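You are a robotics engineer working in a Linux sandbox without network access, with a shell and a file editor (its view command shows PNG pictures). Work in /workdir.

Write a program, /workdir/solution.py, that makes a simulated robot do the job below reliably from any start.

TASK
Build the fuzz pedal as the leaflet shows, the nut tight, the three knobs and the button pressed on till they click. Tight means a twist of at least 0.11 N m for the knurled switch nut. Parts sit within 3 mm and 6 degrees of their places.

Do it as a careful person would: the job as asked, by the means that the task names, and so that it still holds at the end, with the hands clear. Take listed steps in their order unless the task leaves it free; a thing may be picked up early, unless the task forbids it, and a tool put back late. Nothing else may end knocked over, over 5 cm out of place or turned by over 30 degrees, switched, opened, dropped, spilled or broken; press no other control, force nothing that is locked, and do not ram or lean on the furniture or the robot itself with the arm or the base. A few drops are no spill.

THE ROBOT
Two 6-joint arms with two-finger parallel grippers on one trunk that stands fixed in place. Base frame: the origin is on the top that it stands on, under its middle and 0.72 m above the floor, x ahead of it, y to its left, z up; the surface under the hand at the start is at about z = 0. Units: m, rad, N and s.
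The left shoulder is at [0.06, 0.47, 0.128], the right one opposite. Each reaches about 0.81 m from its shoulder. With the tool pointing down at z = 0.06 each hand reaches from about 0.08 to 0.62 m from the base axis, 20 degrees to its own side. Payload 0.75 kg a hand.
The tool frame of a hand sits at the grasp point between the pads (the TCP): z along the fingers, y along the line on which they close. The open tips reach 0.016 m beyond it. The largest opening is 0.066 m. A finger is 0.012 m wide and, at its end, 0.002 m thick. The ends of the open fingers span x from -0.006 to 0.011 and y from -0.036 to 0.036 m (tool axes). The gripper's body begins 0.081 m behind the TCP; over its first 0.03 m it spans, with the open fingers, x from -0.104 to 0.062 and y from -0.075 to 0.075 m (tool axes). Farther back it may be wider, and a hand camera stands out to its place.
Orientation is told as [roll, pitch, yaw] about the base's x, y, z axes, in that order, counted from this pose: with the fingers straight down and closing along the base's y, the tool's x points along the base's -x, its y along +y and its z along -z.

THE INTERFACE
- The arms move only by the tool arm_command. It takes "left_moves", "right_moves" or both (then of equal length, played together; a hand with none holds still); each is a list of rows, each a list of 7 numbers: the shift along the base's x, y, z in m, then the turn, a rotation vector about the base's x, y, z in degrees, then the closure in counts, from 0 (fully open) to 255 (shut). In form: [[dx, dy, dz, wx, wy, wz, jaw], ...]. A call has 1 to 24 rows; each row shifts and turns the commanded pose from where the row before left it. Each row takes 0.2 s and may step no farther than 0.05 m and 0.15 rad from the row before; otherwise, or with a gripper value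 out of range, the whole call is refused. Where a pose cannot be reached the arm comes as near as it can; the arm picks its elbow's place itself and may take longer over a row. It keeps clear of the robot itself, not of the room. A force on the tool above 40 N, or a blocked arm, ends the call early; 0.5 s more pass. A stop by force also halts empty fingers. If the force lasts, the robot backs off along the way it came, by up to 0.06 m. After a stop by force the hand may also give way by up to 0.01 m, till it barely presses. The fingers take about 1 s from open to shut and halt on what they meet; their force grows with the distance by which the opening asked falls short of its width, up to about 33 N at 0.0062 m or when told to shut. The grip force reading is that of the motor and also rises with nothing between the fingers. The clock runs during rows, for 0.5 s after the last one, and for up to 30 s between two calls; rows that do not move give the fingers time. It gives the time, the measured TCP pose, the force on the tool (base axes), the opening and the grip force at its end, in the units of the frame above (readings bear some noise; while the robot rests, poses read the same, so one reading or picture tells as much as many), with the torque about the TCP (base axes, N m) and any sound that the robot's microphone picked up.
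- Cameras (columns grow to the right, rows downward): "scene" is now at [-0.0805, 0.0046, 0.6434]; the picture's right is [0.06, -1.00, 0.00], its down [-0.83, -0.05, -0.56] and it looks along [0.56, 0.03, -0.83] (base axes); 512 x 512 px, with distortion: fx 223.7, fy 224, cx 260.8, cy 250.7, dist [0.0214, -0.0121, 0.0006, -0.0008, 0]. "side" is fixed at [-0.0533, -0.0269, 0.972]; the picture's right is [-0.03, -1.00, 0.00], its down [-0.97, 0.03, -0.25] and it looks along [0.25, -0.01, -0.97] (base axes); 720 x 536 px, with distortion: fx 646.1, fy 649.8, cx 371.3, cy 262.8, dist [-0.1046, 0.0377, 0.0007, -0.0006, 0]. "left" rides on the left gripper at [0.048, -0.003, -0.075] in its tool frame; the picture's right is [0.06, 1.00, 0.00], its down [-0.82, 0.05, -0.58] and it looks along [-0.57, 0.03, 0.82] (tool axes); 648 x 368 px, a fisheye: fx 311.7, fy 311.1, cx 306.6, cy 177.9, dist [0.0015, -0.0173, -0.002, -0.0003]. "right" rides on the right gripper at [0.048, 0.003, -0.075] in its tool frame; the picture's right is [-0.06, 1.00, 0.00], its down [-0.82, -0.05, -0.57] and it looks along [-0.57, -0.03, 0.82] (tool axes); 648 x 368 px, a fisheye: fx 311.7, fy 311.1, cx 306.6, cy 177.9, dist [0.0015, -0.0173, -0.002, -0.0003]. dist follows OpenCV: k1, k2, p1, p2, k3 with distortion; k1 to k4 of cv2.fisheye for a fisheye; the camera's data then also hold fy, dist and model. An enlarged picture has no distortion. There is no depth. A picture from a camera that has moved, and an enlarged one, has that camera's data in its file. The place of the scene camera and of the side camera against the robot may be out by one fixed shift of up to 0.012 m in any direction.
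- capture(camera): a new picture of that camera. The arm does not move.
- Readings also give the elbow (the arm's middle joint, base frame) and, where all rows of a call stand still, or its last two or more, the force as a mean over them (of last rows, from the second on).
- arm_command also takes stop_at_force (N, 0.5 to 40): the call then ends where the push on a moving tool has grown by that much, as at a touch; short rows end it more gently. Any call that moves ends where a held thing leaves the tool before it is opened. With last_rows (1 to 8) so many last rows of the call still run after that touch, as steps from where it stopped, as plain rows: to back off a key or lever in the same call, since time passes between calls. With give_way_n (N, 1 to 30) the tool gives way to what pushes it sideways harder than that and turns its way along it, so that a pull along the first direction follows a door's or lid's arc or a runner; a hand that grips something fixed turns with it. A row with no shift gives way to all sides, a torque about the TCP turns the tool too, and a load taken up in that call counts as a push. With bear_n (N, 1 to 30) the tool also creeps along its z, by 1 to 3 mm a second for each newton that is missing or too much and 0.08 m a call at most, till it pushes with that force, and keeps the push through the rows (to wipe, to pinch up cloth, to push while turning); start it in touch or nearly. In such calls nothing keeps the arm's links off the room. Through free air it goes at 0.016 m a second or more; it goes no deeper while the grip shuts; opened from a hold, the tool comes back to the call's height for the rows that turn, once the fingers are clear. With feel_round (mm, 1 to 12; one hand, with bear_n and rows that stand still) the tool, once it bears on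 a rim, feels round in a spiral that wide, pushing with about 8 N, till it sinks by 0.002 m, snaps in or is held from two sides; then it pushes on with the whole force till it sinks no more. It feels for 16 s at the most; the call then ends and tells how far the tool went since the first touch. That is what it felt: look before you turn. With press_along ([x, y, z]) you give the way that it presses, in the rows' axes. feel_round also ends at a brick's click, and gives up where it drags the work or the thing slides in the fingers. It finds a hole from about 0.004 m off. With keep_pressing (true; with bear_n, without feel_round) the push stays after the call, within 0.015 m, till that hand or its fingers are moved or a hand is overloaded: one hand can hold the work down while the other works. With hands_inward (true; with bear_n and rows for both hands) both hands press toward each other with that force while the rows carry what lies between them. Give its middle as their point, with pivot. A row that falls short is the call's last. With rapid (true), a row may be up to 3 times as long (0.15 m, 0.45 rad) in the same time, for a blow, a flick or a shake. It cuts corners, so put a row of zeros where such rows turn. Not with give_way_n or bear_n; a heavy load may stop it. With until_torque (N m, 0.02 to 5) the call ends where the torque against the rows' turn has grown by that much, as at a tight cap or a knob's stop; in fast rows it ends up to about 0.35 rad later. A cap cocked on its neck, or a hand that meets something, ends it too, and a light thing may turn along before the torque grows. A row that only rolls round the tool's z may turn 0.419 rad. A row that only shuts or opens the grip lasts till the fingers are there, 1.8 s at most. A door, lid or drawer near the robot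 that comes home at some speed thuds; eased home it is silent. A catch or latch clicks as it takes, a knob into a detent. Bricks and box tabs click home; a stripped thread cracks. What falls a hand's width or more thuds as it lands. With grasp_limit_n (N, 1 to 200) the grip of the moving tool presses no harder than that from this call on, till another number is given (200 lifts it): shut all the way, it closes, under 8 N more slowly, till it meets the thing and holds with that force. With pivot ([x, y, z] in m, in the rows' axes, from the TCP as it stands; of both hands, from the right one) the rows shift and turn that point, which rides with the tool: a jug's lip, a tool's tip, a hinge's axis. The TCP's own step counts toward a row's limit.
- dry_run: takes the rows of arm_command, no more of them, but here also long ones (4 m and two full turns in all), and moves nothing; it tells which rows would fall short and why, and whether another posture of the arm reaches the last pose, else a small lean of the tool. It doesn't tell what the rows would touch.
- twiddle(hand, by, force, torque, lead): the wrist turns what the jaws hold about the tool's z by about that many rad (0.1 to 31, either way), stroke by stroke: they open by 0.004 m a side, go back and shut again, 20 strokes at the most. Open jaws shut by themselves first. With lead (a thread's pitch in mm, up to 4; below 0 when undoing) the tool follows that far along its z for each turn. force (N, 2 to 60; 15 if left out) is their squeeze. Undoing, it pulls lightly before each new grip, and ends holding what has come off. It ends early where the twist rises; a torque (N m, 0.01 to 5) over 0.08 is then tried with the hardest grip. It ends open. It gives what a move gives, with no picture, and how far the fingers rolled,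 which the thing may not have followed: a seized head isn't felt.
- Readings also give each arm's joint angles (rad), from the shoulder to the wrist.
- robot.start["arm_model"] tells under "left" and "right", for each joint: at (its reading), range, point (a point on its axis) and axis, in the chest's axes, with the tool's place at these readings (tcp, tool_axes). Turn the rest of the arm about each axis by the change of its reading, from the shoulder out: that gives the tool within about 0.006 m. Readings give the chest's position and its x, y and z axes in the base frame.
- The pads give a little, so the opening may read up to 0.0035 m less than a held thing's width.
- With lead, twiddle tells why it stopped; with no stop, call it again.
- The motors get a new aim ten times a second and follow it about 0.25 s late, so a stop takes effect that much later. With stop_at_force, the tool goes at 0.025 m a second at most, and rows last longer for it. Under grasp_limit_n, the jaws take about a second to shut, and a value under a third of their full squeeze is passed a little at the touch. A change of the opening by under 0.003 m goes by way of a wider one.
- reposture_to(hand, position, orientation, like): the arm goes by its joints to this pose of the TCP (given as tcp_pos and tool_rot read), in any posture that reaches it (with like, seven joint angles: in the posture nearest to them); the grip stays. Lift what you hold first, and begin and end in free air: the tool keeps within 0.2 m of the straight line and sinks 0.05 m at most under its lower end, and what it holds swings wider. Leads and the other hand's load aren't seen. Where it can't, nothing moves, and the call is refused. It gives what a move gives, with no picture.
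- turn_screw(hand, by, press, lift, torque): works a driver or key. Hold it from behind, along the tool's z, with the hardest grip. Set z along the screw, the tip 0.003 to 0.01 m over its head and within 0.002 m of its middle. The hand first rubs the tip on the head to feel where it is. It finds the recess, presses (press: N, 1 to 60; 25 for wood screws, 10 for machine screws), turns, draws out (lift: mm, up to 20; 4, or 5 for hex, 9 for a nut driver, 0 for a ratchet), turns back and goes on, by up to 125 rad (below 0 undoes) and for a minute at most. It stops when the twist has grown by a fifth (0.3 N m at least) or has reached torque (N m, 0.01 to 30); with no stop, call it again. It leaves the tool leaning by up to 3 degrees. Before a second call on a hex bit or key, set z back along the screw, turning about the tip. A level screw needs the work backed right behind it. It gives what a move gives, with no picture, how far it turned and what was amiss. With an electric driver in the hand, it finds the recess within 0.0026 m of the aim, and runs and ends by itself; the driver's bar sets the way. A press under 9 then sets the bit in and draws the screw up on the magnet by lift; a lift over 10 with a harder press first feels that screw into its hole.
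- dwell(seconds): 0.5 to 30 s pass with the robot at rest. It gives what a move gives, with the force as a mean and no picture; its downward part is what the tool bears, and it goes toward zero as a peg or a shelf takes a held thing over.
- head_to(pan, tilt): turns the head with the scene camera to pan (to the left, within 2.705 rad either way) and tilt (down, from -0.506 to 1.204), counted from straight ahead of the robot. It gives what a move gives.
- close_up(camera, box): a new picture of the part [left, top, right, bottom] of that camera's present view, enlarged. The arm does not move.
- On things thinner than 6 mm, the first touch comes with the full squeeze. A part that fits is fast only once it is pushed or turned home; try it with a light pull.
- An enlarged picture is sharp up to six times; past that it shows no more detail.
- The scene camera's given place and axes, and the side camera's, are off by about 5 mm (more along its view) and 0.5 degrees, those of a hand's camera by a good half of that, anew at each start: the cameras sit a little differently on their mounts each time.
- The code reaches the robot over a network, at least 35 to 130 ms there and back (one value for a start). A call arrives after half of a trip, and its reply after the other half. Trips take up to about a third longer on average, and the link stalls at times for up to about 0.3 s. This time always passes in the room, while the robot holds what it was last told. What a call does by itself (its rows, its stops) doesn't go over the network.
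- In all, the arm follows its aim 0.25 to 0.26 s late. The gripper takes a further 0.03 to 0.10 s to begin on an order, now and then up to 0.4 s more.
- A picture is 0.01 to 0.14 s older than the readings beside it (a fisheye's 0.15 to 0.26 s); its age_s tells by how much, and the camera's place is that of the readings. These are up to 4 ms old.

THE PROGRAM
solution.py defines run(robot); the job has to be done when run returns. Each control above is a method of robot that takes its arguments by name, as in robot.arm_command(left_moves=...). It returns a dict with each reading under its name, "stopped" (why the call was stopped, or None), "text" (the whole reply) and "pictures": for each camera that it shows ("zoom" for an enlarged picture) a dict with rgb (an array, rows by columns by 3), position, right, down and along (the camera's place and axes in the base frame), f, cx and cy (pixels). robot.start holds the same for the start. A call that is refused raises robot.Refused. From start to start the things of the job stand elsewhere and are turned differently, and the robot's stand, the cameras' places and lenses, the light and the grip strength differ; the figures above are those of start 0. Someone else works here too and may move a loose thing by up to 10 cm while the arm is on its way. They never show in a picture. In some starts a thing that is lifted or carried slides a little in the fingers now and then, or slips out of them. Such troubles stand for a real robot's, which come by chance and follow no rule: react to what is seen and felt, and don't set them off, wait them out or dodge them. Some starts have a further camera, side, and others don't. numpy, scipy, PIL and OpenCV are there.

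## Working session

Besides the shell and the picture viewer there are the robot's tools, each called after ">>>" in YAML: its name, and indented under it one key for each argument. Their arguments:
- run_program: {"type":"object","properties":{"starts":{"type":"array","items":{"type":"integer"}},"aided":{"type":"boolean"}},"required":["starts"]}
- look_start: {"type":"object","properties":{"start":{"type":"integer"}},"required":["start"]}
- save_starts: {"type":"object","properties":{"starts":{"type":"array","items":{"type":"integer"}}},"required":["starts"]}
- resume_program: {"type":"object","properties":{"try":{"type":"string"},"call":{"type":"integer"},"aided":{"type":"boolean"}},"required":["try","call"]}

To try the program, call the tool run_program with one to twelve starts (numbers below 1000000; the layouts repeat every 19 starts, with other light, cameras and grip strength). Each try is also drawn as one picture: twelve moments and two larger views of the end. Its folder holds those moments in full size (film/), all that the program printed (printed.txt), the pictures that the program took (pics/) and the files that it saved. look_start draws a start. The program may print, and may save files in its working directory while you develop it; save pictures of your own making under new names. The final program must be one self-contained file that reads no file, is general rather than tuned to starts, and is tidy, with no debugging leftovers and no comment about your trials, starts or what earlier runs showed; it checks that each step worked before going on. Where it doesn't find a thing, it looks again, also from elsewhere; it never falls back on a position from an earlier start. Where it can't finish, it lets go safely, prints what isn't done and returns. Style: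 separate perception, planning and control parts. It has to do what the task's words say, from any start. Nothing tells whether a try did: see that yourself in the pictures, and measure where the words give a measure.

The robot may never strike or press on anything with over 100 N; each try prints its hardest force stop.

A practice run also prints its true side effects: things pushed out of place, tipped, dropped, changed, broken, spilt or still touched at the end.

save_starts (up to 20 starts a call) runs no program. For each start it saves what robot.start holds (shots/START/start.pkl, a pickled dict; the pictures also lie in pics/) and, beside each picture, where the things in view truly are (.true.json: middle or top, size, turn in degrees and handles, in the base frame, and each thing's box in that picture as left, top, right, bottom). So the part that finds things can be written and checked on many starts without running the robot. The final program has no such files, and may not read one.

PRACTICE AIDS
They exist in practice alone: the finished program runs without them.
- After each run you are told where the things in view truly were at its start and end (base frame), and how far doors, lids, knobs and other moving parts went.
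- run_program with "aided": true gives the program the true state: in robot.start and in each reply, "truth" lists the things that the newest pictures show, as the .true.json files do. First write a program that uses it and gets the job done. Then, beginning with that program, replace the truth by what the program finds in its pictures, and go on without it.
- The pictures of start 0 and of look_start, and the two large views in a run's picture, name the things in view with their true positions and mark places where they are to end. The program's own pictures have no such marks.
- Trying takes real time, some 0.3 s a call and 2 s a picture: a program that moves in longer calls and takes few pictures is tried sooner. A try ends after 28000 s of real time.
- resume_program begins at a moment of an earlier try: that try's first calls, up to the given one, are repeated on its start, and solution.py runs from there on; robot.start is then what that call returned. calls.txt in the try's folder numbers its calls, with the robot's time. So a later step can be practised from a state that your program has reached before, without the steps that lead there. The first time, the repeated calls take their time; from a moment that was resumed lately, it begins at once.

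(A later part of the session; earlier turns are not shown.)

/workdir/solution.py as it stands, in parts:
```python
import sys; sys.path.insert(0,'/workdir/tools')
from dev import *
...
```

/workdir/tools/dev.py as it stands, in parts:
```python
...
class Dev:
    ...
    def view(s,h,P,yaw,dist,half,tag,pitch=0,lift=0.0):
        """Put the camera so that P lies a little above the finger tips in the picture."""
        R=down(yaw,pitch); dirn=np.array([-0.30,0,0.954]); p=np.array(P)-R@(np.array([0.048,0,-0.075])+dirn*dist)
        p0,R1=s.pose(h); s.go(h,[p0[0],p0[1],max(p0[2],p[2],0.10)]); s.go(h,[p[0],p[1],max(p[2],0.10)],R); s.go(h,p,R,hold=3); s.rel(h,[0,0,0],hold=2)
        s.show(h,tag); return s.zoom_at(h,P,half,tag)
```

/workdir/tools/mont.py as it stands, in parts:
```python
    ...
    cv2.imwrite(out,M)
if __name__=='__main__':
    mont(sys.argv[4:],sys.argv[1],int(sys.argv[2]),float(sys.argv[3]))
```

View /workdir/v/a.png

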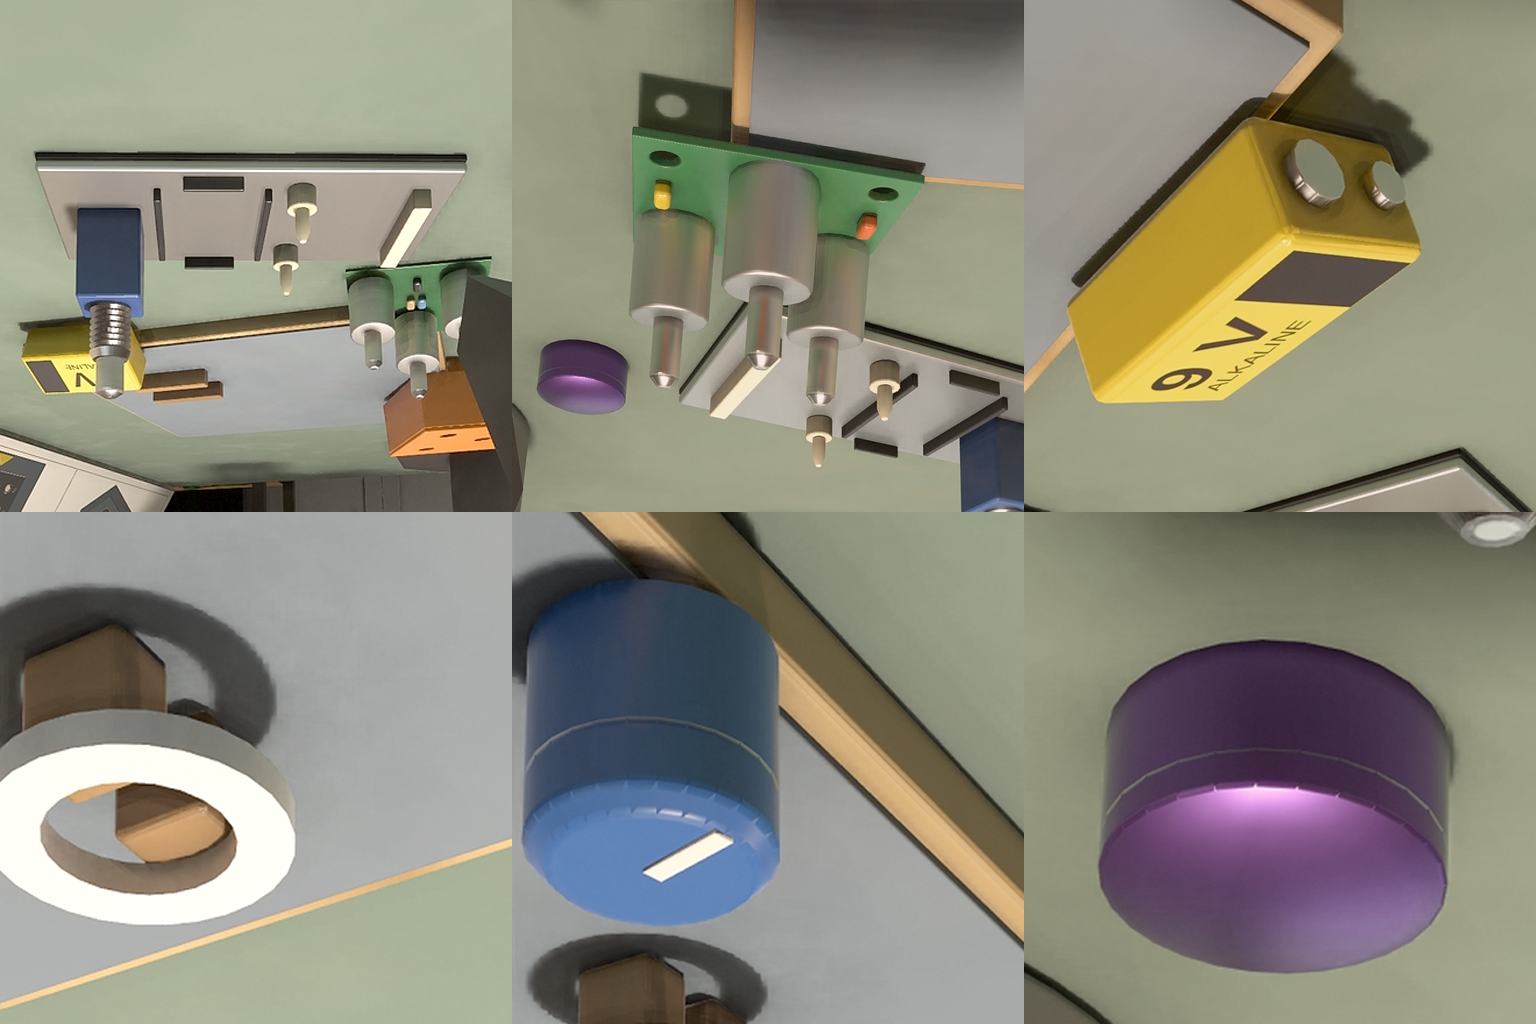

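```bash
cd /workdir; cat > /tmp/m.py <<'EOF'
import json, numpy as np, sys
sys.path.insert(0,'tools'); from dev import *
def cam(n):
    c=json.load(open(f'runs/002_start0/pics/{n:03d}_zoom.json')); return {k:np.array(v) for k,v in c.items()}
def ray(c,u,v): return c['along']+(u-c['cx'])/c['f']*c['right']+(v-c['cy'])/c['f']*c['down']
def bp(c,u,v,z,o=np.zeros(3),n=np.array([0,0,1.])):
    r=ray(c,u,v); return c['position']+r*((o+n*z-c['position'])@n)/(r@n)
c=cam(12); C=np.array([bp(c,*p,0.004) for p in [(331,65),(503,123),(387,453),(211,393)]])
o=C.mean(0); ey=(C[2]+C[3]-C[0]-C[1]); L=np.linalg.norm(ey)/2; ey/=2*L; ex=np.cross(ey,[0,0,1]); print(o,L,np.linalg.norm(C[1]-C[0]),np.degrees(np.arctan2(ex[1],ex[0])))
for n,p,z in [('sw',(401,95),.058),('peg',(286,270),.02),('peg',(401,309),.02),('r1',(325,160),.008),('r1',(446,200),.008),('r2',(293,249),.008),('r2',(414,289),.008),('s',(300,175),.008),('s',(283,221),.008),('s',(455,227),.008),('s',(439,274),.008),('l',(247,364),.01),('l',(371,405),.01),('l',(367,420),.01),('l',(244,378),.01),('b',(379,86),.03),('b',(436,101),.03),('b',(420,150),.03),('b',(365,134),.03)]:
    q=bp(c,*p,z)-o; print(n,np.round([q@ex*1000,q@ey*1000],1),end='; ')
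print()
c=cam(14); 
obj=np.array([[-29,56,0],[29,56,0],[29,-56,0],[-29,-56,0]],float); img=np.array([(332,52),(505,120),(353,472),(177,398)],float)
H=cv2.getPerspectiveTransform(img.astype('f4'),obj[:,:2].astype('f4'))
print(cv2.perspectiveTransform(np.array([[(348,115),(446,154),(364,209),(288,382),(288+23,382),(364+14,209)]],'f4'),H).round(1))
img=np.array([(195,135),(369,158),(346,349),(169,329)],float); obj=np.array([[-24.5,-22],[-24.5,22],[24.5,22],[24.5,-22]])
H=cv2.getPerspectiveTransform(img.astype('f4'),obj.astype('f4'))
print(cv2.perspectiveTransform(np.array([[(216,159),(196,309),(227,159),(257,163),(237,313),(280,234),(278,250),(323,247),(323,183),(218,234),(305,311)]],'f4'),H).round(1))
EOF
python3 /tmp/m.py
```

```text
[ 0.17899098 -0.02274451  0.004     ] 0.11184827386105513 0.05768089249821474 69.41291685740514
sw [ -0.4 -38.9]; peg [18.2 15. ]; peg [-19.2  15. ]; r1 [ 19.8 -25. ]; r1 [-20.2 -25.1]; r2 [19.7  5.4]; r2 [-20.1   5.1]; s [ 25.6 -17.8]; s [25.7 -2.1]; s [-25.7 -17.8]; s [-25.8  -1.9]; l [20.7 44.8]; l [-19.6  44.4]; l [-20.   49.2]; l [20.1 49.2]; b [  9.5 -47.2]; b [ -8.6 -48.4]; b [ -9.1 -32. ]; b [  8.6 -31.3]; 
[[[-16.3  40.1]
  [ 16.5  40. ]
  [  0.1  15.8]
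  [  0.1 -39.4]
  [  6.5 -36.9]
  [  4.   17.3]]]
[[[-19.2 -16.1]
  [ 18.8 -16.1]
  [-19.5 -13.4]
  [-19.5  -5.9]
  [ 18.6  -6. ]
  [ -2.3   2.1]
  [  1.7   2.1]
  [ -0.4  13.2]
  [-16.6  11.2]
  [ -0.4 -13.2]
  [ 16.2  10.6]]]
```

```bash
cd /workdir; mkdir -p src; cat > src/00_head.py <<'EOF'
"""Assemble the fuzz pedal: battery, circuit board, shell, washer, nut, three knobs, button.

The file has four parts: geometry helpers, perception (part models, edge fitting, the search of
the table, the estimate of where everything truly is), planning (kinematics, clearance, choice
of grasps) and control (arm servo, picking, fitting, the job itself).
Poses are 4x4 matrices; lengths are in metres unless a name or docstring says millimetres.
"""
import itertools
from dataclasses import dataclass, field

import cv2
import numpy as np
from scipy.linalg import block_diag
from scipy.spatial.transform import Rotation

MM = 1e-3
DEG = np.pi / 180
EX, EY, EZ = np.eye(3)
HANDS = ("left", "right")


EOF
cat > src/10_geometry.py <<'EOF'
# ======================================================================================
# Geometry
# ======================================================================================

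def rot(vector):
    return cv2.Rodrigues(np.asarray(vector, float))[0]


def rotvec(matrix):
    return Rotation.from_matrix(matrix).as_rotvec()


def pose(position=(0, 0, 0), rotation=np.eye(3)):
    out = np.eye(4)
    out[:3, :3], out[:3, 3] = rotation, position
    return out


def inverse(frame):
    return pose(-frame[:3, :3].T @ frame[:3, 3], frame[:3, :3].T)


def apply(frame, points):
    return np.asarray(points, float) @ frame[:3, :3].T + frame[:3, 3]


def nudged(frame, step):
    """The frame shifted by step[:3] and turned by step[3:], both in its own axes."""
    return frame @ pose(step[:3], rot(step[3:]))


def offset(frame, other):
    """The step that `nudged` needs to bring `frame` to `other`."""
    between = inverse(frame) @ other
    return np.r_[between[:3, 3], rotvec(between[:3, :3])]


def shifted(frame, shift):
    """The frame moved along the outer axes."""
    return pose(frame[:3, 3] + shift, frame[:3, :3])


def blend(first, second, share):
    turn = rotvec(second[:3, :3] @ first[:3, :3].T)
    return pose(first[:3, 3] + share * (second[:3, 3] - first[:3, 3]), rot(share * turn) @ first[:3, :3])


def skew(v):
    return np.array([[0, -v[2], v[1]], [v[2], 0, -v[0]], [-v[1], v[0], 0]])


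def unit(vector):
    vector = np.asarray(vector, float)
    return vector / np.maximum(np.linalg.norm(vector, axis=-1, keepdims=True), 1e-12)


def wrap(angle):
    return (angle + np.pi) % (2 * np.pi) - np.pi


def yaw_of(frame):
    return np.arctan2(frame[1, 0] - frame[0, 1], frame[0, 0] + frame[1, 1])


def tilt_of(frame):
    return np.arccos(np.clip(frame[2, 2], -1, 1))


def spread(shift, turn):
    """Covariance of a step with these standard deviations (a number or three for each)."""
    return np.diag(np.r_[np.broadcast_to(shift, 3), np.broadcast_to(turn, 3)] ** 2)


def carried_over(between):
    """Matrix that turns a small step of a frame into the step of `frame @ between`."""
    back = between[:3, :3].T
    return np.block([[back, -back @ skew(between[:3, 3])], [np.zeros((3, 3)), back]])


EOF
cat > src/20_shape.py <<'EOF'
# ======================================================================================
# Perception: models of the parts
# ======================================================================================

class Shape:
    """Edges and solids of a part, given in millimetres in the part's own frame."""

    def __init__(self, spacing):
        self.spacing = spacing
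        self.points, self.tangents, self.weights = np.zeros((0, 3)), np.zeros((0, 3)), np.zeros(0)
        self.boxes, self.cones, self.outlined = [], [], []

    def _add(self, points, tangents, weight):
        if weight > 0:
            self.points = np.vstack([self.points, points * MM])
            self.tangents = np.vstack([self.tangents, np.broadcast_to(tangents, points.shape)])
            self.weights = np.r_[self.weights, np.full(len(points), weight)]

    def _shares(self, length):
        count = max(2, int(round(length / self.spacing)))
        return (np.arange(count) + 0.5) / count

    def line(self, start, end, weight=1.0):
        start, way = np.array(start, float), np.subtract(end, start)
        self._add(start + self._shares(np.linalg.norm(way))[:, None] * way, unit(way), weight)

    def rectangle(self, x, y, z, weight=1.0):
        corners = [(x[0], y[0], z), (x[1], y[0], z), (x[1], y[1], z), (x[0], y[1], z)]
        for k in range(4):
            self.line(corners[k], corners[k - 1], weight)

    def ring(self, x, y, z, radius, weight=1.0):
        angles = 2 * np.pi * self._shares(max(2 * np.pi * radius, 12 * self.spacing))
        cos, sin, zero = np.cos(angles), np.sin(angles), 0 * angles
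        self._add(np.c_[x + radius * cos, y + radius * sin, z + zero], np.c_[-sin, cos, zero], weight)

    def box(self, x, y, z, top=1.0, side=1.0, foot=1.0):
        self.boxes.append((np.array([x[0], y[0], z[0]]) * MM, np.array([x[1], y[1], z[1]]) * MM))
        self.rectangle(x, y, z[1], top)
        self.rectangle(x, y, z[0], foot)
        for corner in itertools.product(x, y):
            self.line((*corner, z[0]), (*corner, z[1]), side)

    def cone(self, x, y, z, radius, top=1.0, side=1.0, foot=1.0):
        """An upright cylinder or, with two radii, the stump of a cone."""
        radius = np.broadcast_to(radius, 2)
        solid = np.array([x, y, z[0], z[1], radius[0], radius[1]]) * MM
        self.cones.append(solid)
        self.ring(x, y, z[0], radius[0], foot)
        self.ring(x, y, z[1], radius[1], top)
        if side > 0:
            self.outlined.append((solid, self._shares(z[1] - z[0]), side))

    def edges(self, eye):
        """All edge samples, with the outlines that the round solids show to this eye."""
        points, tangents, weights = [self.points], [self.tangents], [self.weights]
        for (x, y, z0, z1, r0, r1), shares, weight in self.outlined:
            slope, away = (r1 - r0) / (z1 - z0), np.hypot(eye[0] - x, eye[1] - y)
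            cosine = (r0 + slope * (eye[2] - z0)) / max(away, 1e-9)
            if abs(cosine) < 0.95:
                for sign in (-1, 1):
                    angle = np.arctan2(eye[1] - y, eye[0] - x) + sign * np.arccos(cosine)
                    out = np.array([np.cos(angle), np.sin(angle), 0])
                    way = (r1 - r0) * out + (z1 - z0) * EZ
                    points.append(np.array([x, y, z0]) + r0 * out + shares[:, None] * way)
                    tangents.append(np.tile(unit(way), (len(shares), 1)))
                    weights.append(np.full(len(shares), weight))
        return np.vstack(points), np.vstack(tangents), np.concatenate(weights)

    def hides(self, points, eye, margin):
        """Which points the solids, grown by the margin, hide from the eye."""
        rays = eye - points
        rays = np.where(np.abs(rays) < 1e-9, 1e-9, rays)
        hidden = np.zeros(len(points), bool)
        for low, high in self.boxes:
            near, far = (low - margin - points) / rays, (high + margin - points) / rays
            enter, leave = np.minimum(near, far).max(1), np.maximum(near, far).min(1)
            hidden |= np.maximum(enter, 0) < np.minimum(leave, 1)
        flat = (rays[:, :2] ** 2).sum(1)
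        for x, y, z0, z1, r0, r1 in self.cones:
            near, far = (z0 - margin - points[:, 2]) / rays[:, 2], (z1 + margin - points[:, 2]) / rays[:, 2]
            enter, leave = np.maximum(np.minimum(near, far), 0), np.minimum(np.maximum(near, far), 1)
            start = points[:, :2] - (x, y)
            closest = np.clip(-(start * rays[:, :2]).sum(1) / flat, enter, leave)
            for at in (closest, enter, leave):
                radius = r0 + (r1 - r0) * (points[:, 2] + at * rays[:, 2] - z0) / (z1 - z0) + margin
                hidden |= (enter < leave) & (np.linalg.norm(start + at[:, None] * rays[:, :2], axis=1) < radius)
        return hidden

    def bounds(self):
        corners = [corner for box in self.boxes for corner in box]
        for x, y, z0, z1, r0, r1 in self.cones:
            radius = max(r0, r1)
            corners += [(x - radius, y - radius, z0), (x + radius, y + radius, z1)]
        return np.min(corners, 0), np.max(corners, 0)

    def corners(self):
        return np.array(list(itertools.product(*zip(*self.bounds()))))

    def middle(self):
        return np.mean(self.bounds(), 0)


EOF
cat > src/30_fit.py <<'EOF'
# ======================================================================================
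# Perception: fitting a model's edges to a picture
# ======================================================================================

class View:
    """An enlarged (pinhole) picture with its brightness and colour gradients at several scales."""

    CHANNELS = np.array([[0.33, 0.45, 0.22], [0.9, -0.9, 0.0], [0.35, 0.35, -0.7]], np.float32)

    def __init__(self, picture):
        self.rgb = picture["rgb"]
        self.f, self.centre = float(picture["f"]), np.array([picture["cx"], picture["cy"]], float)
        self.size = np.array(self.rgb.shape[1::-1])
        self.frame = camera_frame(picture)
        self._levels = {}

    def project(self, points):
        return self.centre + self.f * points[:, :2] / np.maximum(points[:, 2:], 1e-4)

    def ray(self, pixels):
        pixels = np.atleast_2d(pixels)
        return np.c_[(pixels - self.centre) / self.f, np.ones(len(pixels))]

    def level(self, level):
        """Gradients along x and y and the local brightness of the picture halved `level` times."""
        if level not in self._levels:
            image = cv2.transform(self.rgb.astype(np.float32), self.CHANNELS)
            for _ in range(level):
                image = cv2.pyrDown(image)
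            image = cv2.GaussianBlur(image, (0, 0), 0.7)
            slopes = [cv2.Sobel(image, cv2.CV_32F, dx, 1 - dx, scale=0.125) for dx in (1, 0)]
            self._levels[level] = (*slopes, cv2.GaussianBlur(image[..., 0], (0, 0), 2.0) + 12)
        return self._levels[level]

    def oriented(self, level):
        """Edge strength for each of eight directions of the edge's normal, slightly widened."""
        if ("oriented", level) not in self._levels:
            gx, gy, light = self.level(level)
            xx, yy, xy = (gx * gx).sum(2), (gy * gy).sum(2), (gx * gy).sum(2)
            maps = []
            for angle in np.arange(8) * np.pi / 8:
                cos, sin = np.float32(np.cos(angle)), np.float32(np.sin(angle))
                across = cos * cos * xx + 2 * cos * sin * xy + sin * sin * yy
                power = np.maximum(across - 3 * (xx + yy - across), 0) / light ** 2
                strength = power / (power + np.float32(0.045 ** 2))
                maps.append(cv2.GaussianBlur(strength, (0, 0), 0.8) - 0.6 * cv2.blur(strength, (9, 9)))
            self._levels["oriented", level] = maps
        return self._levels["oriented", level]


def camera_frame(picture):
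    left, _, right = np.linalg.svd(np.array([picture["right"], picture["down"], picture["along"]], float).T)
    return pose(picture["position"], left @ right)


def visible_edges(view, shape, seen, blockers):
    """Pixels, normals, weights and pose derivatives of the edges in sight.

    `seen` is the part's pose in the camera frame; `blockers` lists (shape, pose in the camera
    frame, margin) of whatever may stand in front of it.
    """
    eye = inverse(seen)[:3, 3]
    points, tangents, weights = shape.edges(eye)
    in_camera = apply(seen, points)
    pixels = view.project(in_camera)
    keep = (in_camera[:, 2] > 0.02) & np.all((pixels > 4) & (pixels < view.size - 5), 1)
    keep[keep] = ~shape.hides(points[keep], eye, -0.12 * MM)
    for other, frame, margin in blockers:
        back = inverse(frame)
        keep[keep] = ~other.hides(apply(back, in_camera[keep]), back[:3, 3], margin)
    points, in_camera, pixels = points[keep], in_camera[keep], pixels[keep]
    along = (view.project(in_camera + 1e-4 * tangents[keep] @ seen[:3, :3].T) - pixels) * in_camera[:, 2:] / view.f / 1e-4
    normals = unit(np.c_[-along[:, 1], along[:, 0]])
    depth = in_camera[:, 2:]
    by_shift = view.f / depth * np.c_[normals, -(normals * in_camera[:, :2]).sum(1) / depth[:, 0]] @ seen[:3, :3]
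    weights = weights[keep] * np.clip(np.linalg.norm(along, axis=1), 0, 1)
    return pixels, normals, weights, np.c_[by_shift, np.cross(points, by_shift)]


def edge_peaks(view, level, pixels, normals, reach):
    """Offsets (in full-size pixels) and strengths of the edges found along each normal."""
    scale = 2 ** level
    steps = np.arange(-reach - 1, reach + 2, dtype=np.float32)
    tangents = np.c_[normals[:, 1], -normals[:, 0]]
    grid = (pixels[:, None, None] / scale + steps[None, :, None, None] * normals[:, None, None]
            + np.array([-2.0, 0, 2.0])[None, None, :, None] * tangents[:, None, None])
    grid = grid.reshape(len(pixels), -1, 2).astype(np.float32)
    gx, gy, light = (cv2.remap(image, grid, None, cv2.INTER_LINEAR, borderMode=cv2.BORDER_REPLICATE)
                     .reshape(len(pixels), len(steps), 3, -1).mean(2) for image in view.level(level))
    nx, ny = normals[:, 0, None, None], normals[:, 1, None, None]
    across, along = ((gx * nx + gy * ny) ** 2).sum(2), ((gx * ny - gy * nx) ** 2).sum(2)
    size = np.sqrt(across)
    before, here, after = size[:, :-2], size[:, 1:-1], size[:, 2:]
    around = np.minimum(np.roll(size, 3, 1), np.roll(size, -3, 1))[:, 1:-1]
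    power = np.maximum((here - 0.7 * np.minimum(around, here)) ** 2 - 4 * along[:, 1:-1], 0) / light[:, 1:-1, 0] ** 2
    strength = ((here >= before) & (here > after)) * power / (power + 0.03 ** 2)
    offsets = steps[1:-1] + np.clip(0.5 * (before - after) / np.minimum(before - 2 * here + after, -1e-6), -0.5, 0.5)
    return offsets * scale, strength


@dataclass
class Fit:
    seen: np.ndarray            # the part's pose in the camera frame
    information: np.ndarray     # what the picture alone says about a step of that pose
    score: float                # share of the expected edges that were found
    support: float              # weight of the edges found


def match_edges(offsets, strength, predicted, width):
    """Where each sample's edge most likely lies, and how sure that is."""
    votes = strength * np.exp(-0.5 * ((offsets - predicted[:, None]) / width) ** 2)
    total = votes.sum(1) + 1e-9
    return (votes * offsets).sum(1) / total, total / (total + 0.15), votes.max(1)


def refine(view, shape, seen, prior, covariance, blockers=(), levels=(2, 1, 0, 0)):
    """Pull the pose onto the picture's edges, from coarse to fine, held near the prior pose."""
    stiffness = np.linalg.inv(covariance)
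    fit = Fit(seen, np.zeros((6, 6)), 0.0, 0.0)
    for level in levels:
        pixels, normals, weights, slopes = visible_edges(view, shape, fit.seen, blockers)
        if len(pixels) < 12:
            return Fit(fit.seen, np.zeros((6, 6)), 0.0, 0.0)
        offsets, strength = edge_peaks(view, level, pixels, normals, 7)
        error, step = offset(prior, fit.seen), np.zeros(6)
        noise = np.hypot(0.5 * 2 ** level, 0.06 * MM * view.f / np.linalg.norm(fit.seen[:3, 3]))
        worth = weights * min(1.0, 40 / weights.sum()) / noise ** 2
        for width in np.array([2.6, 2.6, 1.9, 1.9, 1.4, 1.4, 1.1, 1.1]) * 2 ** level:
            target, sure, _ = match_edges(offsets, strength, slopes @ step, width)
            information = slopes.T @ (slopes * (sure * worth)[:, None])
            step = np.linalg.solve(information + stiffness, slopes.T @ (sure * worth * target) - stiffness @ error)
        found = match_edges(offsets, strength, slopes @ step, 1.3 * 2 ** level)[2] @ weights
        fit = Fit(nudged(fit.seen, step), information, found / weights.sum(), found)
    return fit


def slide(view, shape, seen, radius, level, blockers=()):
    """The best shift of the model across the picture within `radius` pixels: (score, shifted pose)."""
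    pixels, normals, weights, _ = visible_edges(view, shape, seen, blockers)
    if len(pixels) < 12:
        return -1.0, seen
    every = max(1, len(pixels) // 140)
    pixels, normals, weights = pixels[::every], normals[::every], weights[::every]
    scale = 2 ** level
    reach = int(np.ceil(radius / scale))
    maps = view.oriented(level)
    height, width = maps[0].shape
    bins = np.round(np.arctan2(normals[:, 1], normals[:, 0]) / (np.pi / 8)).astype(int) % 8
    total = np.zeros((2 * reach + 1, 2 * reach + 1), np.float32)
    for (u, v), direction, weight in zip(np.round(pixels / scale).astype(int) - reach, bins, weights.astype(np.float32)):
        u0, v0, u1, v1 = max(u, 0), max(v, 0), min(u + 2 * reach + 1, width), min(v + 2 * reach + 1, height)
        total[v0 - v:v1 - v, u0 - u:u1 - u] += weight * maps[direction][v0:v1, u0:u1]
    row, column = np.unravel_index(np.argmax(total), total.shape)
    middle = pixels.mean(0)
    old, new = unit(view.ray([middle, middle + scale * np.array([column - reach, row - reach])]))
    return total[row, column] / (weights.sum() + 3), pose(rotation=rot(np.cross(old, new))) @ seen


EOF
cat > build.sh <<'EOF'
#!/bin/bash
cd /workdir; cat src/*.py > lib.py; python3 -c "import lib" && if [ "$1" = s ]; then cp lib.py solution.py; fi
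EOF
chmod +x build.sh; ./build.sh
cat > tools/viz.py <<'EOF'
import sys; sys.path.insert(0,'/workdir'); sys.path.insert(0,'/workdir/tools')
from lib import *
def overlay(view,items,blockers=(),gam=0.65,size=None,text=None):
    im=(255*(view.rgb[...,::-1]/255.)**gam).astype(np.uint8).copy()
    s=1 if size is None else size/im.shape[1]
    if size: im=cv2.resize(im,None,fx=s,fy=s,interpolation=cv2.INTER_AREA if s<1 else cv2.INTER_CUBIC)
    for shape,seen in items:
        px,n,w,_=visible_edges(view,shape,seen,blockers)
        if len(px)==0: continue
        o,st=edge_peaks(view,0,px,n,4); g=match_edges(o,st,np.zeros(len(px)),1.3)[2]
        for p,q in zip((px+0.5)*s-0.5,g):
            cv2.circle(im,(int(round(p[0]*16)),int(round(p[1]*16))),14,(0,255,0) if q>0.4 else (0,0,255),-1,cv2.LINE_AA,4)
    if text: cv2.putText(im,text,(3,14),0,0.45,(0,255,255),1)
    return im
def sheet(ims,cols,out):
    h=max(i.shape[0] for i in ims); w=max(i.shape[1] for i in ims); rows=(len(ims)+cols-1)//cols
    M=np.zeros((rows*h,cols*w,3),np.uint8)
    for k,i in enumerate(ims): M[(k//cols)*h:(k//cols)*h+i.shape[0],(k%cols)*w:(k%cols)*w+i.shape[1]]=i
    cv2.imwrite(out,M)
EOF
cat > tools/pshapes.py <<'EOF'
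from viz import *
from types import SimpleNamespace as NS
P0=dict(
base=dict(pad=1.5,top=4,rx=20,r1=-25,r2=5,rw=.75,rh=8,sx=25.7,sy0=-18,sy1=-2,px=19,py=15,pr=3.5,ph=10,lx=20,l0=44.6,l1=49.2,lh=10,sy=-40,bx=8.5,by=8.5,bh=29,br=6,bt=46,qr=4.3,qt=55,nr=1.7,nt=17),
shell=dict(h=29,kx=16.3,ky=40,my=16,kr=4,sy=-40,sr=6.6),
board=dict(w=24.5,l=22,t=1.6,hx=19,hy=-16,hr=2.6,kx=16.3,ky=9,my=-15,pr=7.5,pt=18,sr=3,st=31.5,tr=1.3),
battery=dict(l=24,w=13,h=17,b=.8,k0=11,k1=22.5,kw=11.5),
washer=dict(r=10.2,i=6.6,h=2.4), nut=dict(r=10.2,i=6.2,h=8), button=dict(r=12,h=11.7),
knob=dict(r=8.5,h=14.5,tr=7.3,th=16,seam=11,p0=1.5,p1=7.3,pw=.75))
def make(name,p):
    p=NS(**p)
    if name=='base':
        s=Shape(2.0); s.box((-29,29),(-56,56),(0,p.top),side=0,foot=.4)
        for y in(p.r1,p.r2): s.box((-p.rx,p.rx),(y-p.rw,y+p.rw),(p.top,p.rh),top=.6,side=0,foot=.6)
        for g in(-1,1):
            s.box((g*p.sx-p.rw,g*p.sx+p.rw),(p.sy0,p.sy1),(p.top,p.rh),top=.6,side=.6,foot=.6)
            s.cone(g*p.px,p.py,(p.top,p.ph),p.pr); s.cone(g*p.px,p.py,(p.ph,p.nt),p.nr,top=0,foot=0)
        s.box((-p.lx,p.lx),(p.l0,p.l1),(p.top,p.lh),.6,.6,.6)
        s.box((-p.bx,p.bx),(p.sy-p.by,p.sy+p.by),(p.top,p.bh)); s.cone(0,p.sy,(p.bh,p.bt),p.br,top=.5,foot=0); s.cone(0,p.sy,(p.bt,p.qt),p.qr,top=0,foot=0)
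    if name=='shell':
        s=Shape(2.0); s.box((-29,29),(-56,56),(0,p.h))
        for x,y,r in((-p.kx,p.ky,p.kr),(p.kx,p.ky,p.kr),(0,p.my,p.kr),(0,p.sy,p.sr)): s.ring(x,y,p.h,r)
    if name=='board':
        s=Shape(1.3); s.box((-p.w,p.w),(-p.l,p.l),(0,p.t),side=0,foot=.5)
        for g in(-1,1): s.ring(g*p.hx,p.hy,p.t,p.hr)
        for x,y in((-p.kx,p.ky),(p.kx,p.ky),(0,p.my)):
            s.cone(x,y,(p.t,p.pt),p.pr); s.cone(x,y,(p.pt,p.st),p.sr,top=.5,foot=.5); s.cone(x,y,(p.st,34),(p.sr,p.tr),top=.5,side=.5,foot=0)
    if name=='battery':
        s=Shape(1.3); s.box((-p.l,p.l),(-p.w,p.w),(0,p.h)); s.rectangle((p.k0,p.k1),(-p.kw,p.kw),p.h)
    if name in('washer','nut'):
        s=Shape(.8); s.cone(0,0,(0,p.h),p.r); s.ring(0,0,p.h,p.i)
    if name=='button':
        s=Shape(.8); s.cone(0,0,(0,p.h),p.r)
    if name=='knob':
        s=Shape(.8); s.cone(0,0,(0,p.h),p.r,top=.6); s.cone(0,0,(p.h,p.th),(p.r,p.tr),top=.6,side=0,foot=0); s.ring(0,0,p.seam,p.r,.4); s.rectangle((-p.pw,p.pw),(p.p0,p.p1),p.th,2)
    return s
EOF
cat > tools/calib0.py <<'EOF'
from pshapes import *
import pickle, json, time
L=pickle.load(open('/workdir/runs/005_start0/log.pkl','rb'))['log']
TR={t['name']:t for t in json.load(open('/workdir/shots/0/pics/000_side.true.json'))['things']}
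NM=dict(base='pedal base',shell='pedal shell',board='circuit board',battery='block battery',washer='nylon washer',nut='knurled switch nut',button='footswitch button',blue='blue pedal knob',red='red pedal knob',cream='cream pedal knob')
V=[(e['tag'],View(e['pic'])) for e in L]
for n,tags in((12,['base','washer']),(13,['board','button']),(14,['shell']),(15,['washer','blue','red']),(16,['cream','nut']),(17,['battery'])):
    c=json.load(open(f'/workdir/runs/002_start0/pics/{n:03d}_zoom.json')); c['rgb']=cv2.imread(f'/workdir/runs/002_start0/pics/{n:03d}_zoom.png')[...,::-1].copy()
    for t in tags: V.append((t,View(c)))
out=[];ims=[]
for tag,v in V:
    kind='knob' if tag in('blue','red','cream') else tag; sh=make(kind,P0[kind]); t=TR[NM[tag]]
    t0=time.time(); c=[]
    tl=t['tilt']*DEG
    for d in (np.arange(12)*30*DEG if tl else [0]):
      for dy in ((-4,0,4) if kind in('base','shell','board','battery') else (0,)):
       for sc in (0.93,1,1.07):
        R=rot(tl*np.array([np.cos(d),np.sin(d),0]))@rot(EZ*(t['yaw']+dy)*DEG)
        seen=inverse(v.frame)@pose(np.array(t['centre'])-R@sh.middle(),R); m=apply(seen,sh.middle()); seen=shifted(seen,m*(sc-1))
        c.append(slide(v,sh,seen,0.022*v.f/m[2],2))
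    c.sort(key=lambda a:-a[0])
    fits=[refine(v,sh,s,s,spread(0.01,0.1),levels=(2,2,1,1,0,0)) for _,s in c[:4]]; f=max(fits,key=lambda f:f.score)
    W=v.frame@f.seen
    print(tag,'%.2f %.2f'%(c[0][0],f.score),(apply(W,sh.middle())-t['centre']).round(4)*1000,'tilt %.1f yaw %.1f'%(tilt_of(W)/DEG,wrap(yaw_of(W)-t['yaw']*DEG)/DEG),'%.1fs'%(time.time()-t0))
    out.append((tag,kind,v,f.seen)); ims.append(overlay(v,[(sh,f.seen)],size=400,text=f'{len(ims)} {tag} {f.score:.2f}'))
for _,_,v,_ in out: v._levels={}
pickle.dump(out,open('/workdir/v/calib0.pkl','wb'))
sheet([ims[i] for i in (0,2,5,7,9,10,13,15,19,20,23,24,26,27,29,30)],4,'/workdir/v/a.png')
EOF
cd tools; python3 calib0.py
```

```text
base 0.12 0.11 [ -4.1  -1.8 -15.3] tilt 22.3 yaw -4.9 0.3s
base 0.11 0.21 [ 26.7  33.  -27. ] tilt 23.7 yaw -3.1 0.3s
base 0.11 0.12 [-14.5  -2.1 -21.5] tilt 3.1 yaw -1.8 0.2s
base 0.15 0.17 [10.9 26.6  0.9] tilt 23.5 yaw -8.3 0.2s
base 0.12 0.16 [-16.8  31.6  -7.6] tilt 9.4 yaw 1.4 0.2s
base 0.14 0.64 [11.4 57.9 -4. ] tilt 1.3 yaw -3.5 0.2s
base 0.08 0.19 [-0.2 23.4 17.9] tilt 2.3 yaw -4.6 0.3s
washer 0.42 0.63 [  0.9 -10.5   3.3] tilt 2.5 yaw -1.4 0.1s
washer 0.37 0.73 [14.9 -9.9 -0.6] tilt 1.2 yaw -6.3 0.1s
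blue 0.38 0.64 [  2.6 -10.8  -1.6] tilt 2.3 yaw -3.3 0.1s
blue 0.36 0.66 [17.2 -7.1 -3. ] tilt 1.2 yaw -9.7 0.1s
red 0.40 0.69 [  3.  -10.6  -1.5] tilt 2.1 yaw -3.0 0.1s
red 0.43 0.72 [16.9 -7.2 -4.3] tilt 1.3 yaw 1.5 0.1s
nut 0.37 0.71 [-0.8 -5.4  2.4] tilt 0.9 yaw -0.1 0.1s
nut 0.46 0.78 [  3.5 -12.1   0.1] tilt 0.5 yaw -3.1 0.1s
shell 0.45 0.88 [7.6 3.2 0.9] tilt 5.5 yaw -0.8 0.2s
shell 0.43 0.79 [5.8 1.  1.2] tilt 5.2 yaw -0.8 0.3s
shell 0.48 0.80 [2.9 0.7 1.1] tilt 4.8 yaw -0.8 0.3s
shell 0.47 0.78 [0.6 2.5 0.9] tilt 4.8 yaw -0.9 0.3s
shell 0.54 0.86 [-3.4 -1.   2. ] tilt 4.5 yaw -1.6 0.2s
board 0.28 0.46 [1.5 0.6 1.6] tilt 16.2 yaw -1.1 0.6s
board 0.29 0.45 [5.2 0.8 1.7] tilt 16.2 yaw -1.1 0.5s
board 0.32 0.52 [6.9 4.1 1.8] tilt 16.9 yaw -1.2 0.7s
board 0.27 0.35 [-2.4 -1.8  2.7] tilt 8.1 yaw -1.4 0.6s
button 0.44 0.81 [ 2.6 -0.2  0.4] tilt 0.3 yaw 0.3 0.1s
button 0.52 0.59 [-4.5 -3.4  1.7] tilt 0.5 yaw -0.5 0.1s
battery 0.35 0.47 [-3.7  0.4 -4.8] tilt 20.7 yaw 1.1 0.5s
battery 0.39 0.63 [ 1.5 -2.2 -6.7] tilt 19.9 yaw -1.1 0.6s
battery 0.42 0.51 [ 6.7  5.1 -7. ] tilt 25.6 yaw -1.6 0.7s
battery 0.38 0.57 [-10.4  -2.7  -2.4] tilt 22.4 yaw -1.2 0.5s
cream 0.37 0.45 [1.7 1.7 7.6] tilt 5.0 yaw 0.1 0.1s
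base 0.42 0.70 [ 2.7  3.8 -7. ] tilt 0.7 yaw -0.0 0.4s
washer 0.57 0.89 [-2.8  4.7 15.2] tilt 5.2 yaw 0.0 0.1s
board 0.37 0.69 [-0.4  2.5 10.2] tilt 17.0 yaw -0.3 0.6s
button 0.52 0.91 [-0.1  4.2  1.9] tilt 3.5 yaw -0.1 0.1s
shell 0.57 0.90 [1.2 4.9 3.4] tilt 4.8 yaw -0.0 0.2s
washer 0.55 0.89 [-2.9  4.8 15.4] tilt 5.5 yaw 0.0 0.1s
blue 0.49 0.76 [  6.2  -0.9 -25. ] tilt 12.6 yaw 3.0 0.1s
red 0.54 0.76 [  6.4  -7.  -34.9] tilt 14.7 yaw 0.2 0.1s
cream 0.46 0.72 [ 3.4  3.4 -0.6] tilt 0.3 yaw -0.1 0.1s
nut 0.40 0.78 [-10.2   4.   29.9] tilt 1.6 yaw 0.1 0.1s
battery 0.45 0.69 [ 12.8  10.2 -36.5] tilt 24.4 yaw -0.7 0.5s
```

View /workdir/v/a.png

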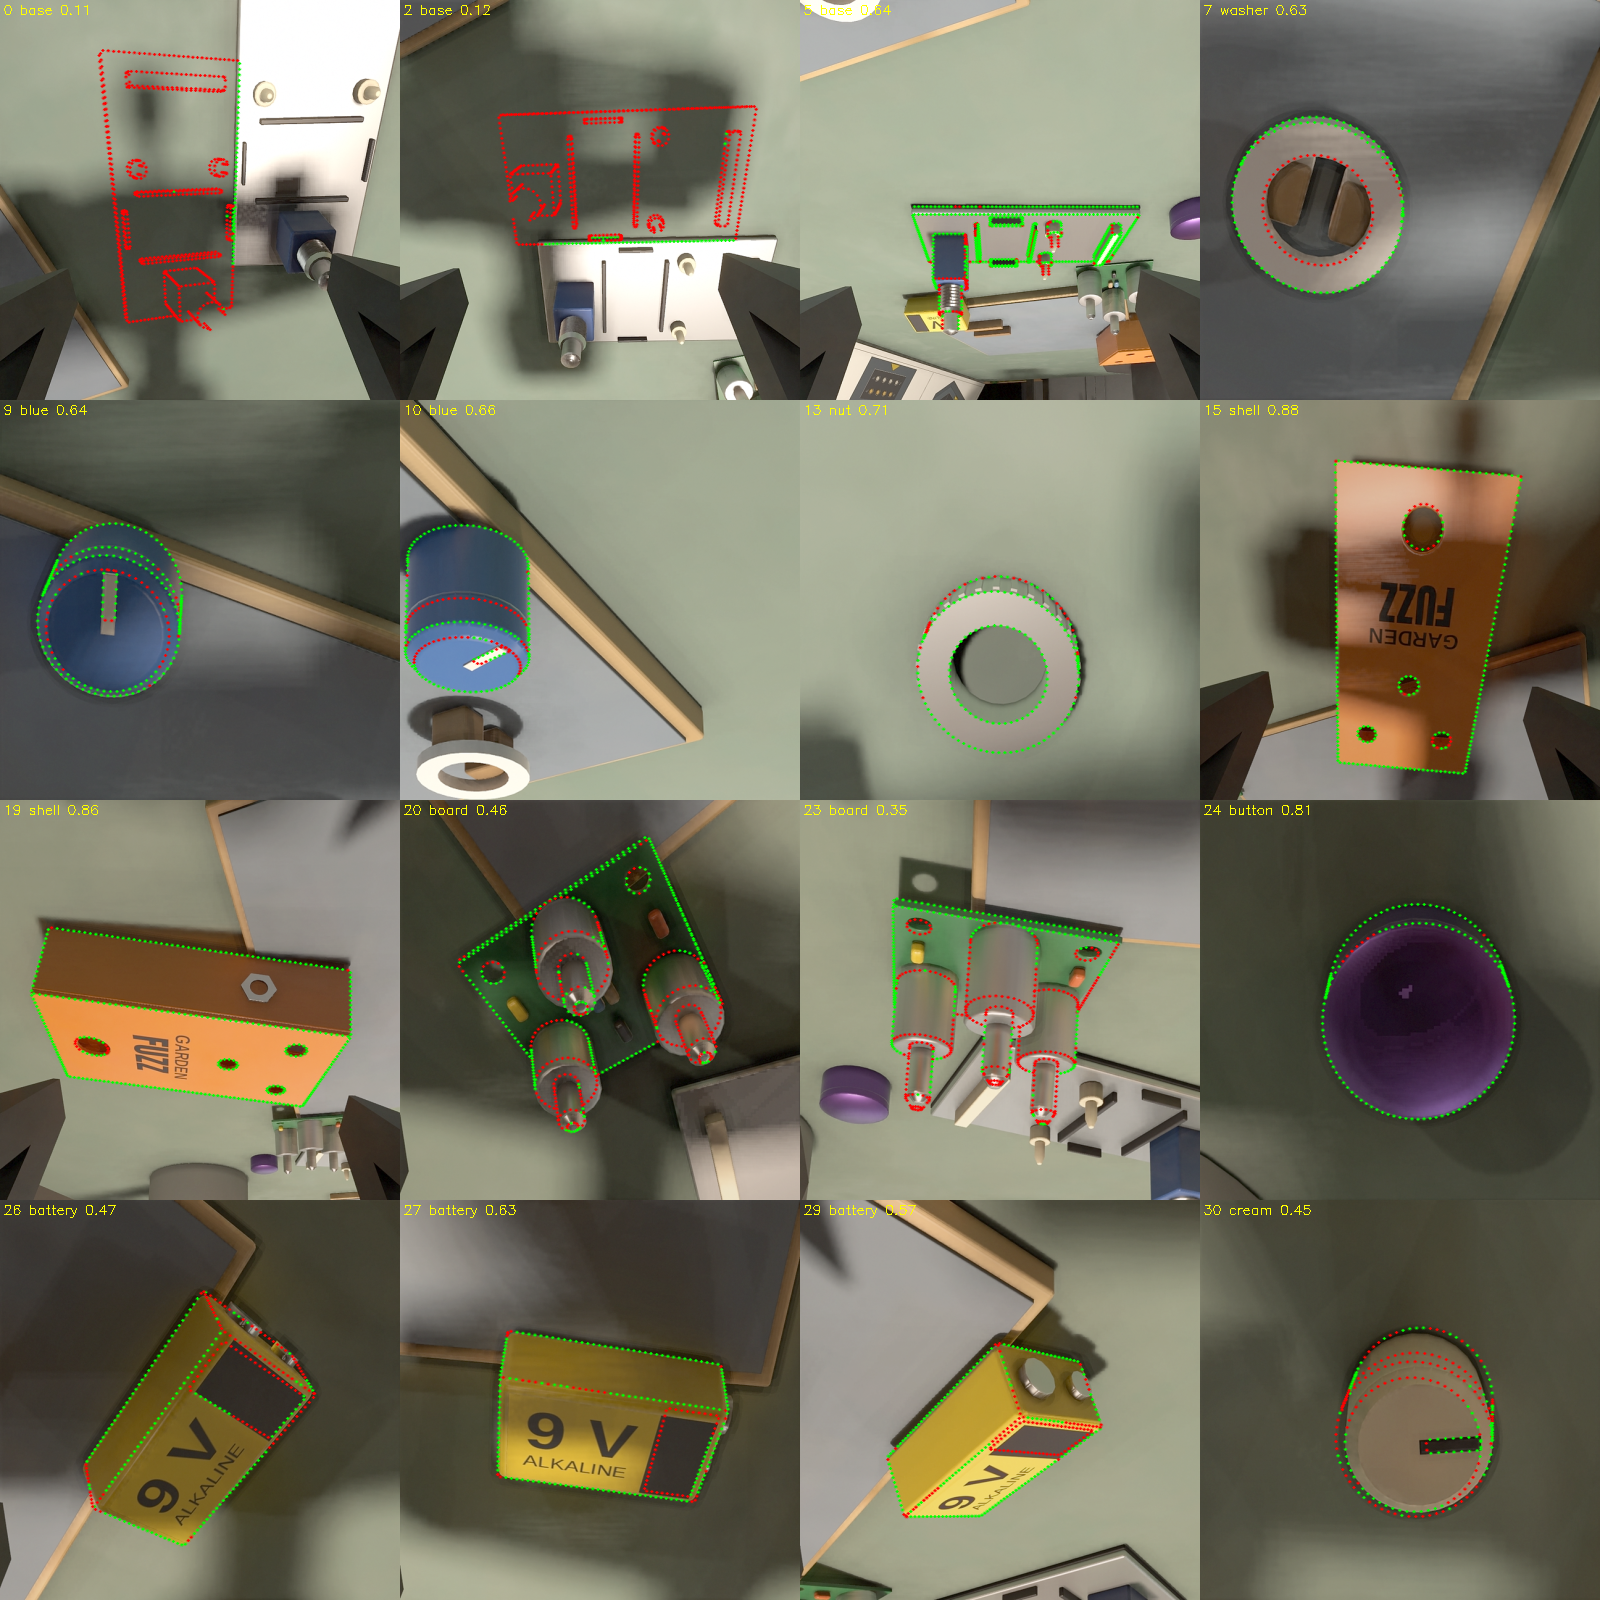

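```bash
cd /workdir/tools; python3 - <<'EOF'
import pickle
L=pickle.load(open('/workdir/runs/005_start0/log.pkl','rb'))['log']
for e in L[:3]+L[-1:]:
    print(e['st']['t'],[(t['name'],t['centre'],t['yaw']) for t in e['truth'] if 'base' in t['name']])
EOF
sed -i "s|t=TR\[NM\[tag\]\]|t=TR[NM[tag]]\n    if tag=='base' and len(out)<10: t=[x for x in L[2]['truth'] if x['name']=='pedal base'][0]|" calib0.py; python3 calib0.py | grep base
cat > calib1.py <<'EOF'
from pshapes import *
import pickle, json, sys
D=pickle.load(open('/workdir/v/calib0.pkl','rb'))
def bundle(kind,P,views,free,rounds=(1,1,1,0,0,0,0,0),psig=1.5):
    P=dict(P); P00=dict(P); seens=[s for _,s in views]; n=len(free)
    for level in rounds:
        sh=make(kind,P); H=np.eye(n)/psig**2; g=-np.array([P[k]-P00[k] for k in free])/psig**2
        pert=[make(kind,dict(P,**{k:P[k]+1e-4})) for k in free]; back=[]
        for i,(v,_) in enumerate(views):
            f=refine(v,sh,seens[i],seens[i],spread(0.01,0.1),levels=(level,)); seens[i]=f.seen
            eye=inverse(f.seen)[:3,3]; pts,_,_=sh.edges(eye); allpx=v.project(apply(f.seen,pts))
            px,nr,w,J=visible_edges(v,sh,f.seen,())
            idx=[np.argmin(((allpx-p)**2).sum(1)) for p in px]
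            K=np.zeros((len(px),n))
            for k,s2 in enumerate(pert):
                p2=s2.edges(eye)[0]
                if len(p2)==len(pts): K[:,k]=((v.project(apply(f.seen,p2))-allpx)[idx]*nr).sum(1)/1e-4
            o,st=edge_peaks(v,level,px,nr,9); t,sure,_=match_edges(o,st,np.zeros(len(px)),2.2*2**level)
            W=(w*sure)[:,None]; A=J.T@(J*W)+np.eye(6)*1e-3; B=J.T@(K*W); a=J.T@(W[:,0]*t)
            H+=K.T@(K*W)-B.T@np.linalg.solve(A,B); g+=K.T@(W[:,0]*t)-B.T@np.linalg.solve(A,a); back.append((A,B,a))
        d=np.linalg.solve(H,g)
        for k,x in zip(free,d): P[k]+=x
        seens=[nudged(s,np.linalg.solve(A,a-B@d)) for s,(A,B,a) in zip(seens,back)]
    sh=make(kind,P); fits=[refine(v,sh,s,s,spread(0.01,0.1),levels=(0,)) for (v,_),s in zip(views,seens)]
    print(kind,', '.join(f'{k}={P[k]:.2f}' for k in P),'|',[round(float(f.score),2) for f in fits])
    return P,fits
if __name__=='__main__':
    P0['board'].update(pt=20,pr=7.5,sr=2.75,st=32); P0['battery'].update(k0=10,k1=21.5,kw=11); P0['washer'].update(i=7); P0['knob'].update(seam=10,p0=0.2,p1=7,tr=7.2,h=14.7)
    fixed=dict(base=['pad','top'],shell=[],board=['w'],battery=['l','b'],washer=['r'],nut=['r'],button=['r'],knob=['r','th'])
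    fixed['base']=['pad']; res={}; ims=[]
    for kind in P0:
        views=[(v,s) for _,k,v,s in D if k==kind]
        P,fits=bundle(kind,P0[kind],views,[k for k in P0[kind] if k not in fixed[kind]]); res[kind]=P
        pick=dict(base=[3,5,6],board=[1,3],battery=[1,3],knob=[1,4],washer=[1],nut=[1],button=[1],shell=[])[kind]
        for i in pick: ims.append(overlay(views[i][0],[(make(kind,P),fits[i].seen)],size=420))
        for v,_ in views: v._levels={}
    pickle.dump(res,open('/workdir/v/params.pkl','wb')); sheet(ims,4,'/workdir/v/a.png')
EOF
python3 calib1.py
```

```text
11.0 [('pedal base', [0.164, 0.037, 0.029], 70.0)]
16.3 [('pedal base', [0.164, 0.037, 0.029], 70.0)]
21.6 [('pedal base', [0.164, 0.037, 0.029], 70.0)]
193.5 []
base 0.35 0.64 [  5.6 -10.9  -3.9] tilt 4.2 yaw -3.6 0.4s
base 0.30 0.54 [  6.6 -10.8  -4.9] tilt 3.1 yaw -3.8 0.3s
base 0.36 0.58 [  6.9 -10.   -3.8] tilt 3.2 yaw -3.8 0.3s
base 0.30 0.64 [ 6.7 -8.4 -4.4] tilt 2.9 yaw -3.4 0.4s
base 0.35 0.63 [ 5.9 -7.2 -4.5] tilt 3.0 yaw -3.2 0.3s
base 0.26 0.64 [25.4 -5.  -4. ] tilt 1.3 yaw -4.5 0.3s
base 0.29 0.55 [ 20.3 -12.5  -0.3] tilt 0.9 yaw -3.8 0.3s
base 0.42 0.70 [ 2.7  3.8 -7. ] tilt 0.7 yaw -0.0 0.3s
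base pad=1.50, top=4.46, rx=20.12, r1=-24.55, r2=5.54, rw=0.18, rh=8.52, sx=25.94, sy0=-18.22, sy1=-1.99, px=19.24, py=14.15, pr=3.89, ph=10.59, lx=20.12, l0=44.56, l1=49.43, lh=10.55, sy=-39.31, bx=8.50, by=8.50, bh=30.98, br=5.48, bt=47.81, qr=3.93, qt=55.00, nr=2.02, nt=17.00 | [0.68, 0.63, 0.63, 0.68, 0.66, 0.72, 0.67, 0.73]
shell h=29.00, kx=16.09, ky=40.09, my=16.01, kr=3.99, sy=-39.08, sr=6.56 | [0.94, 0.83, 0.81, 0.83, 0.9, 0.94]
board w=24.50, l=22.00, t=1.44, hx=19.05, hy=-16.10, hr=2.60, kx=16.04, ky=9.94, my=-14.16, pr=7.77, pt=20.29, sr=2.95, st=31.83, tr=1.13 | [0.71, 0.72, 0.73, 0.72, 0.75]
battery l=24.00, w=13.10, h=16.57, b=0.80, k0=9.65, k1=22.06, kw=12.01 | [0.53, 0.62, 0.58, 0.56, 0.62]
washer r=10.20, i=6.35, h=2.41 | [0.84, 0.94, 0.96, 0.96]
nut r=10.20, i=6.18, h=7.24 | [0.7, 0.78, 0.79]
button r=12.00, h=10.69 | [0.83, 0.84, 0.91]
knob r=8.50, h=14.22, tr=7.13, th=16.00, seam=9.95, p0=-0.03, p1=7.15, pw=0.81 | [0.78, 0.75, 0.79, 0.8, 0.45, 0.82, 0.81, 0.75]
```

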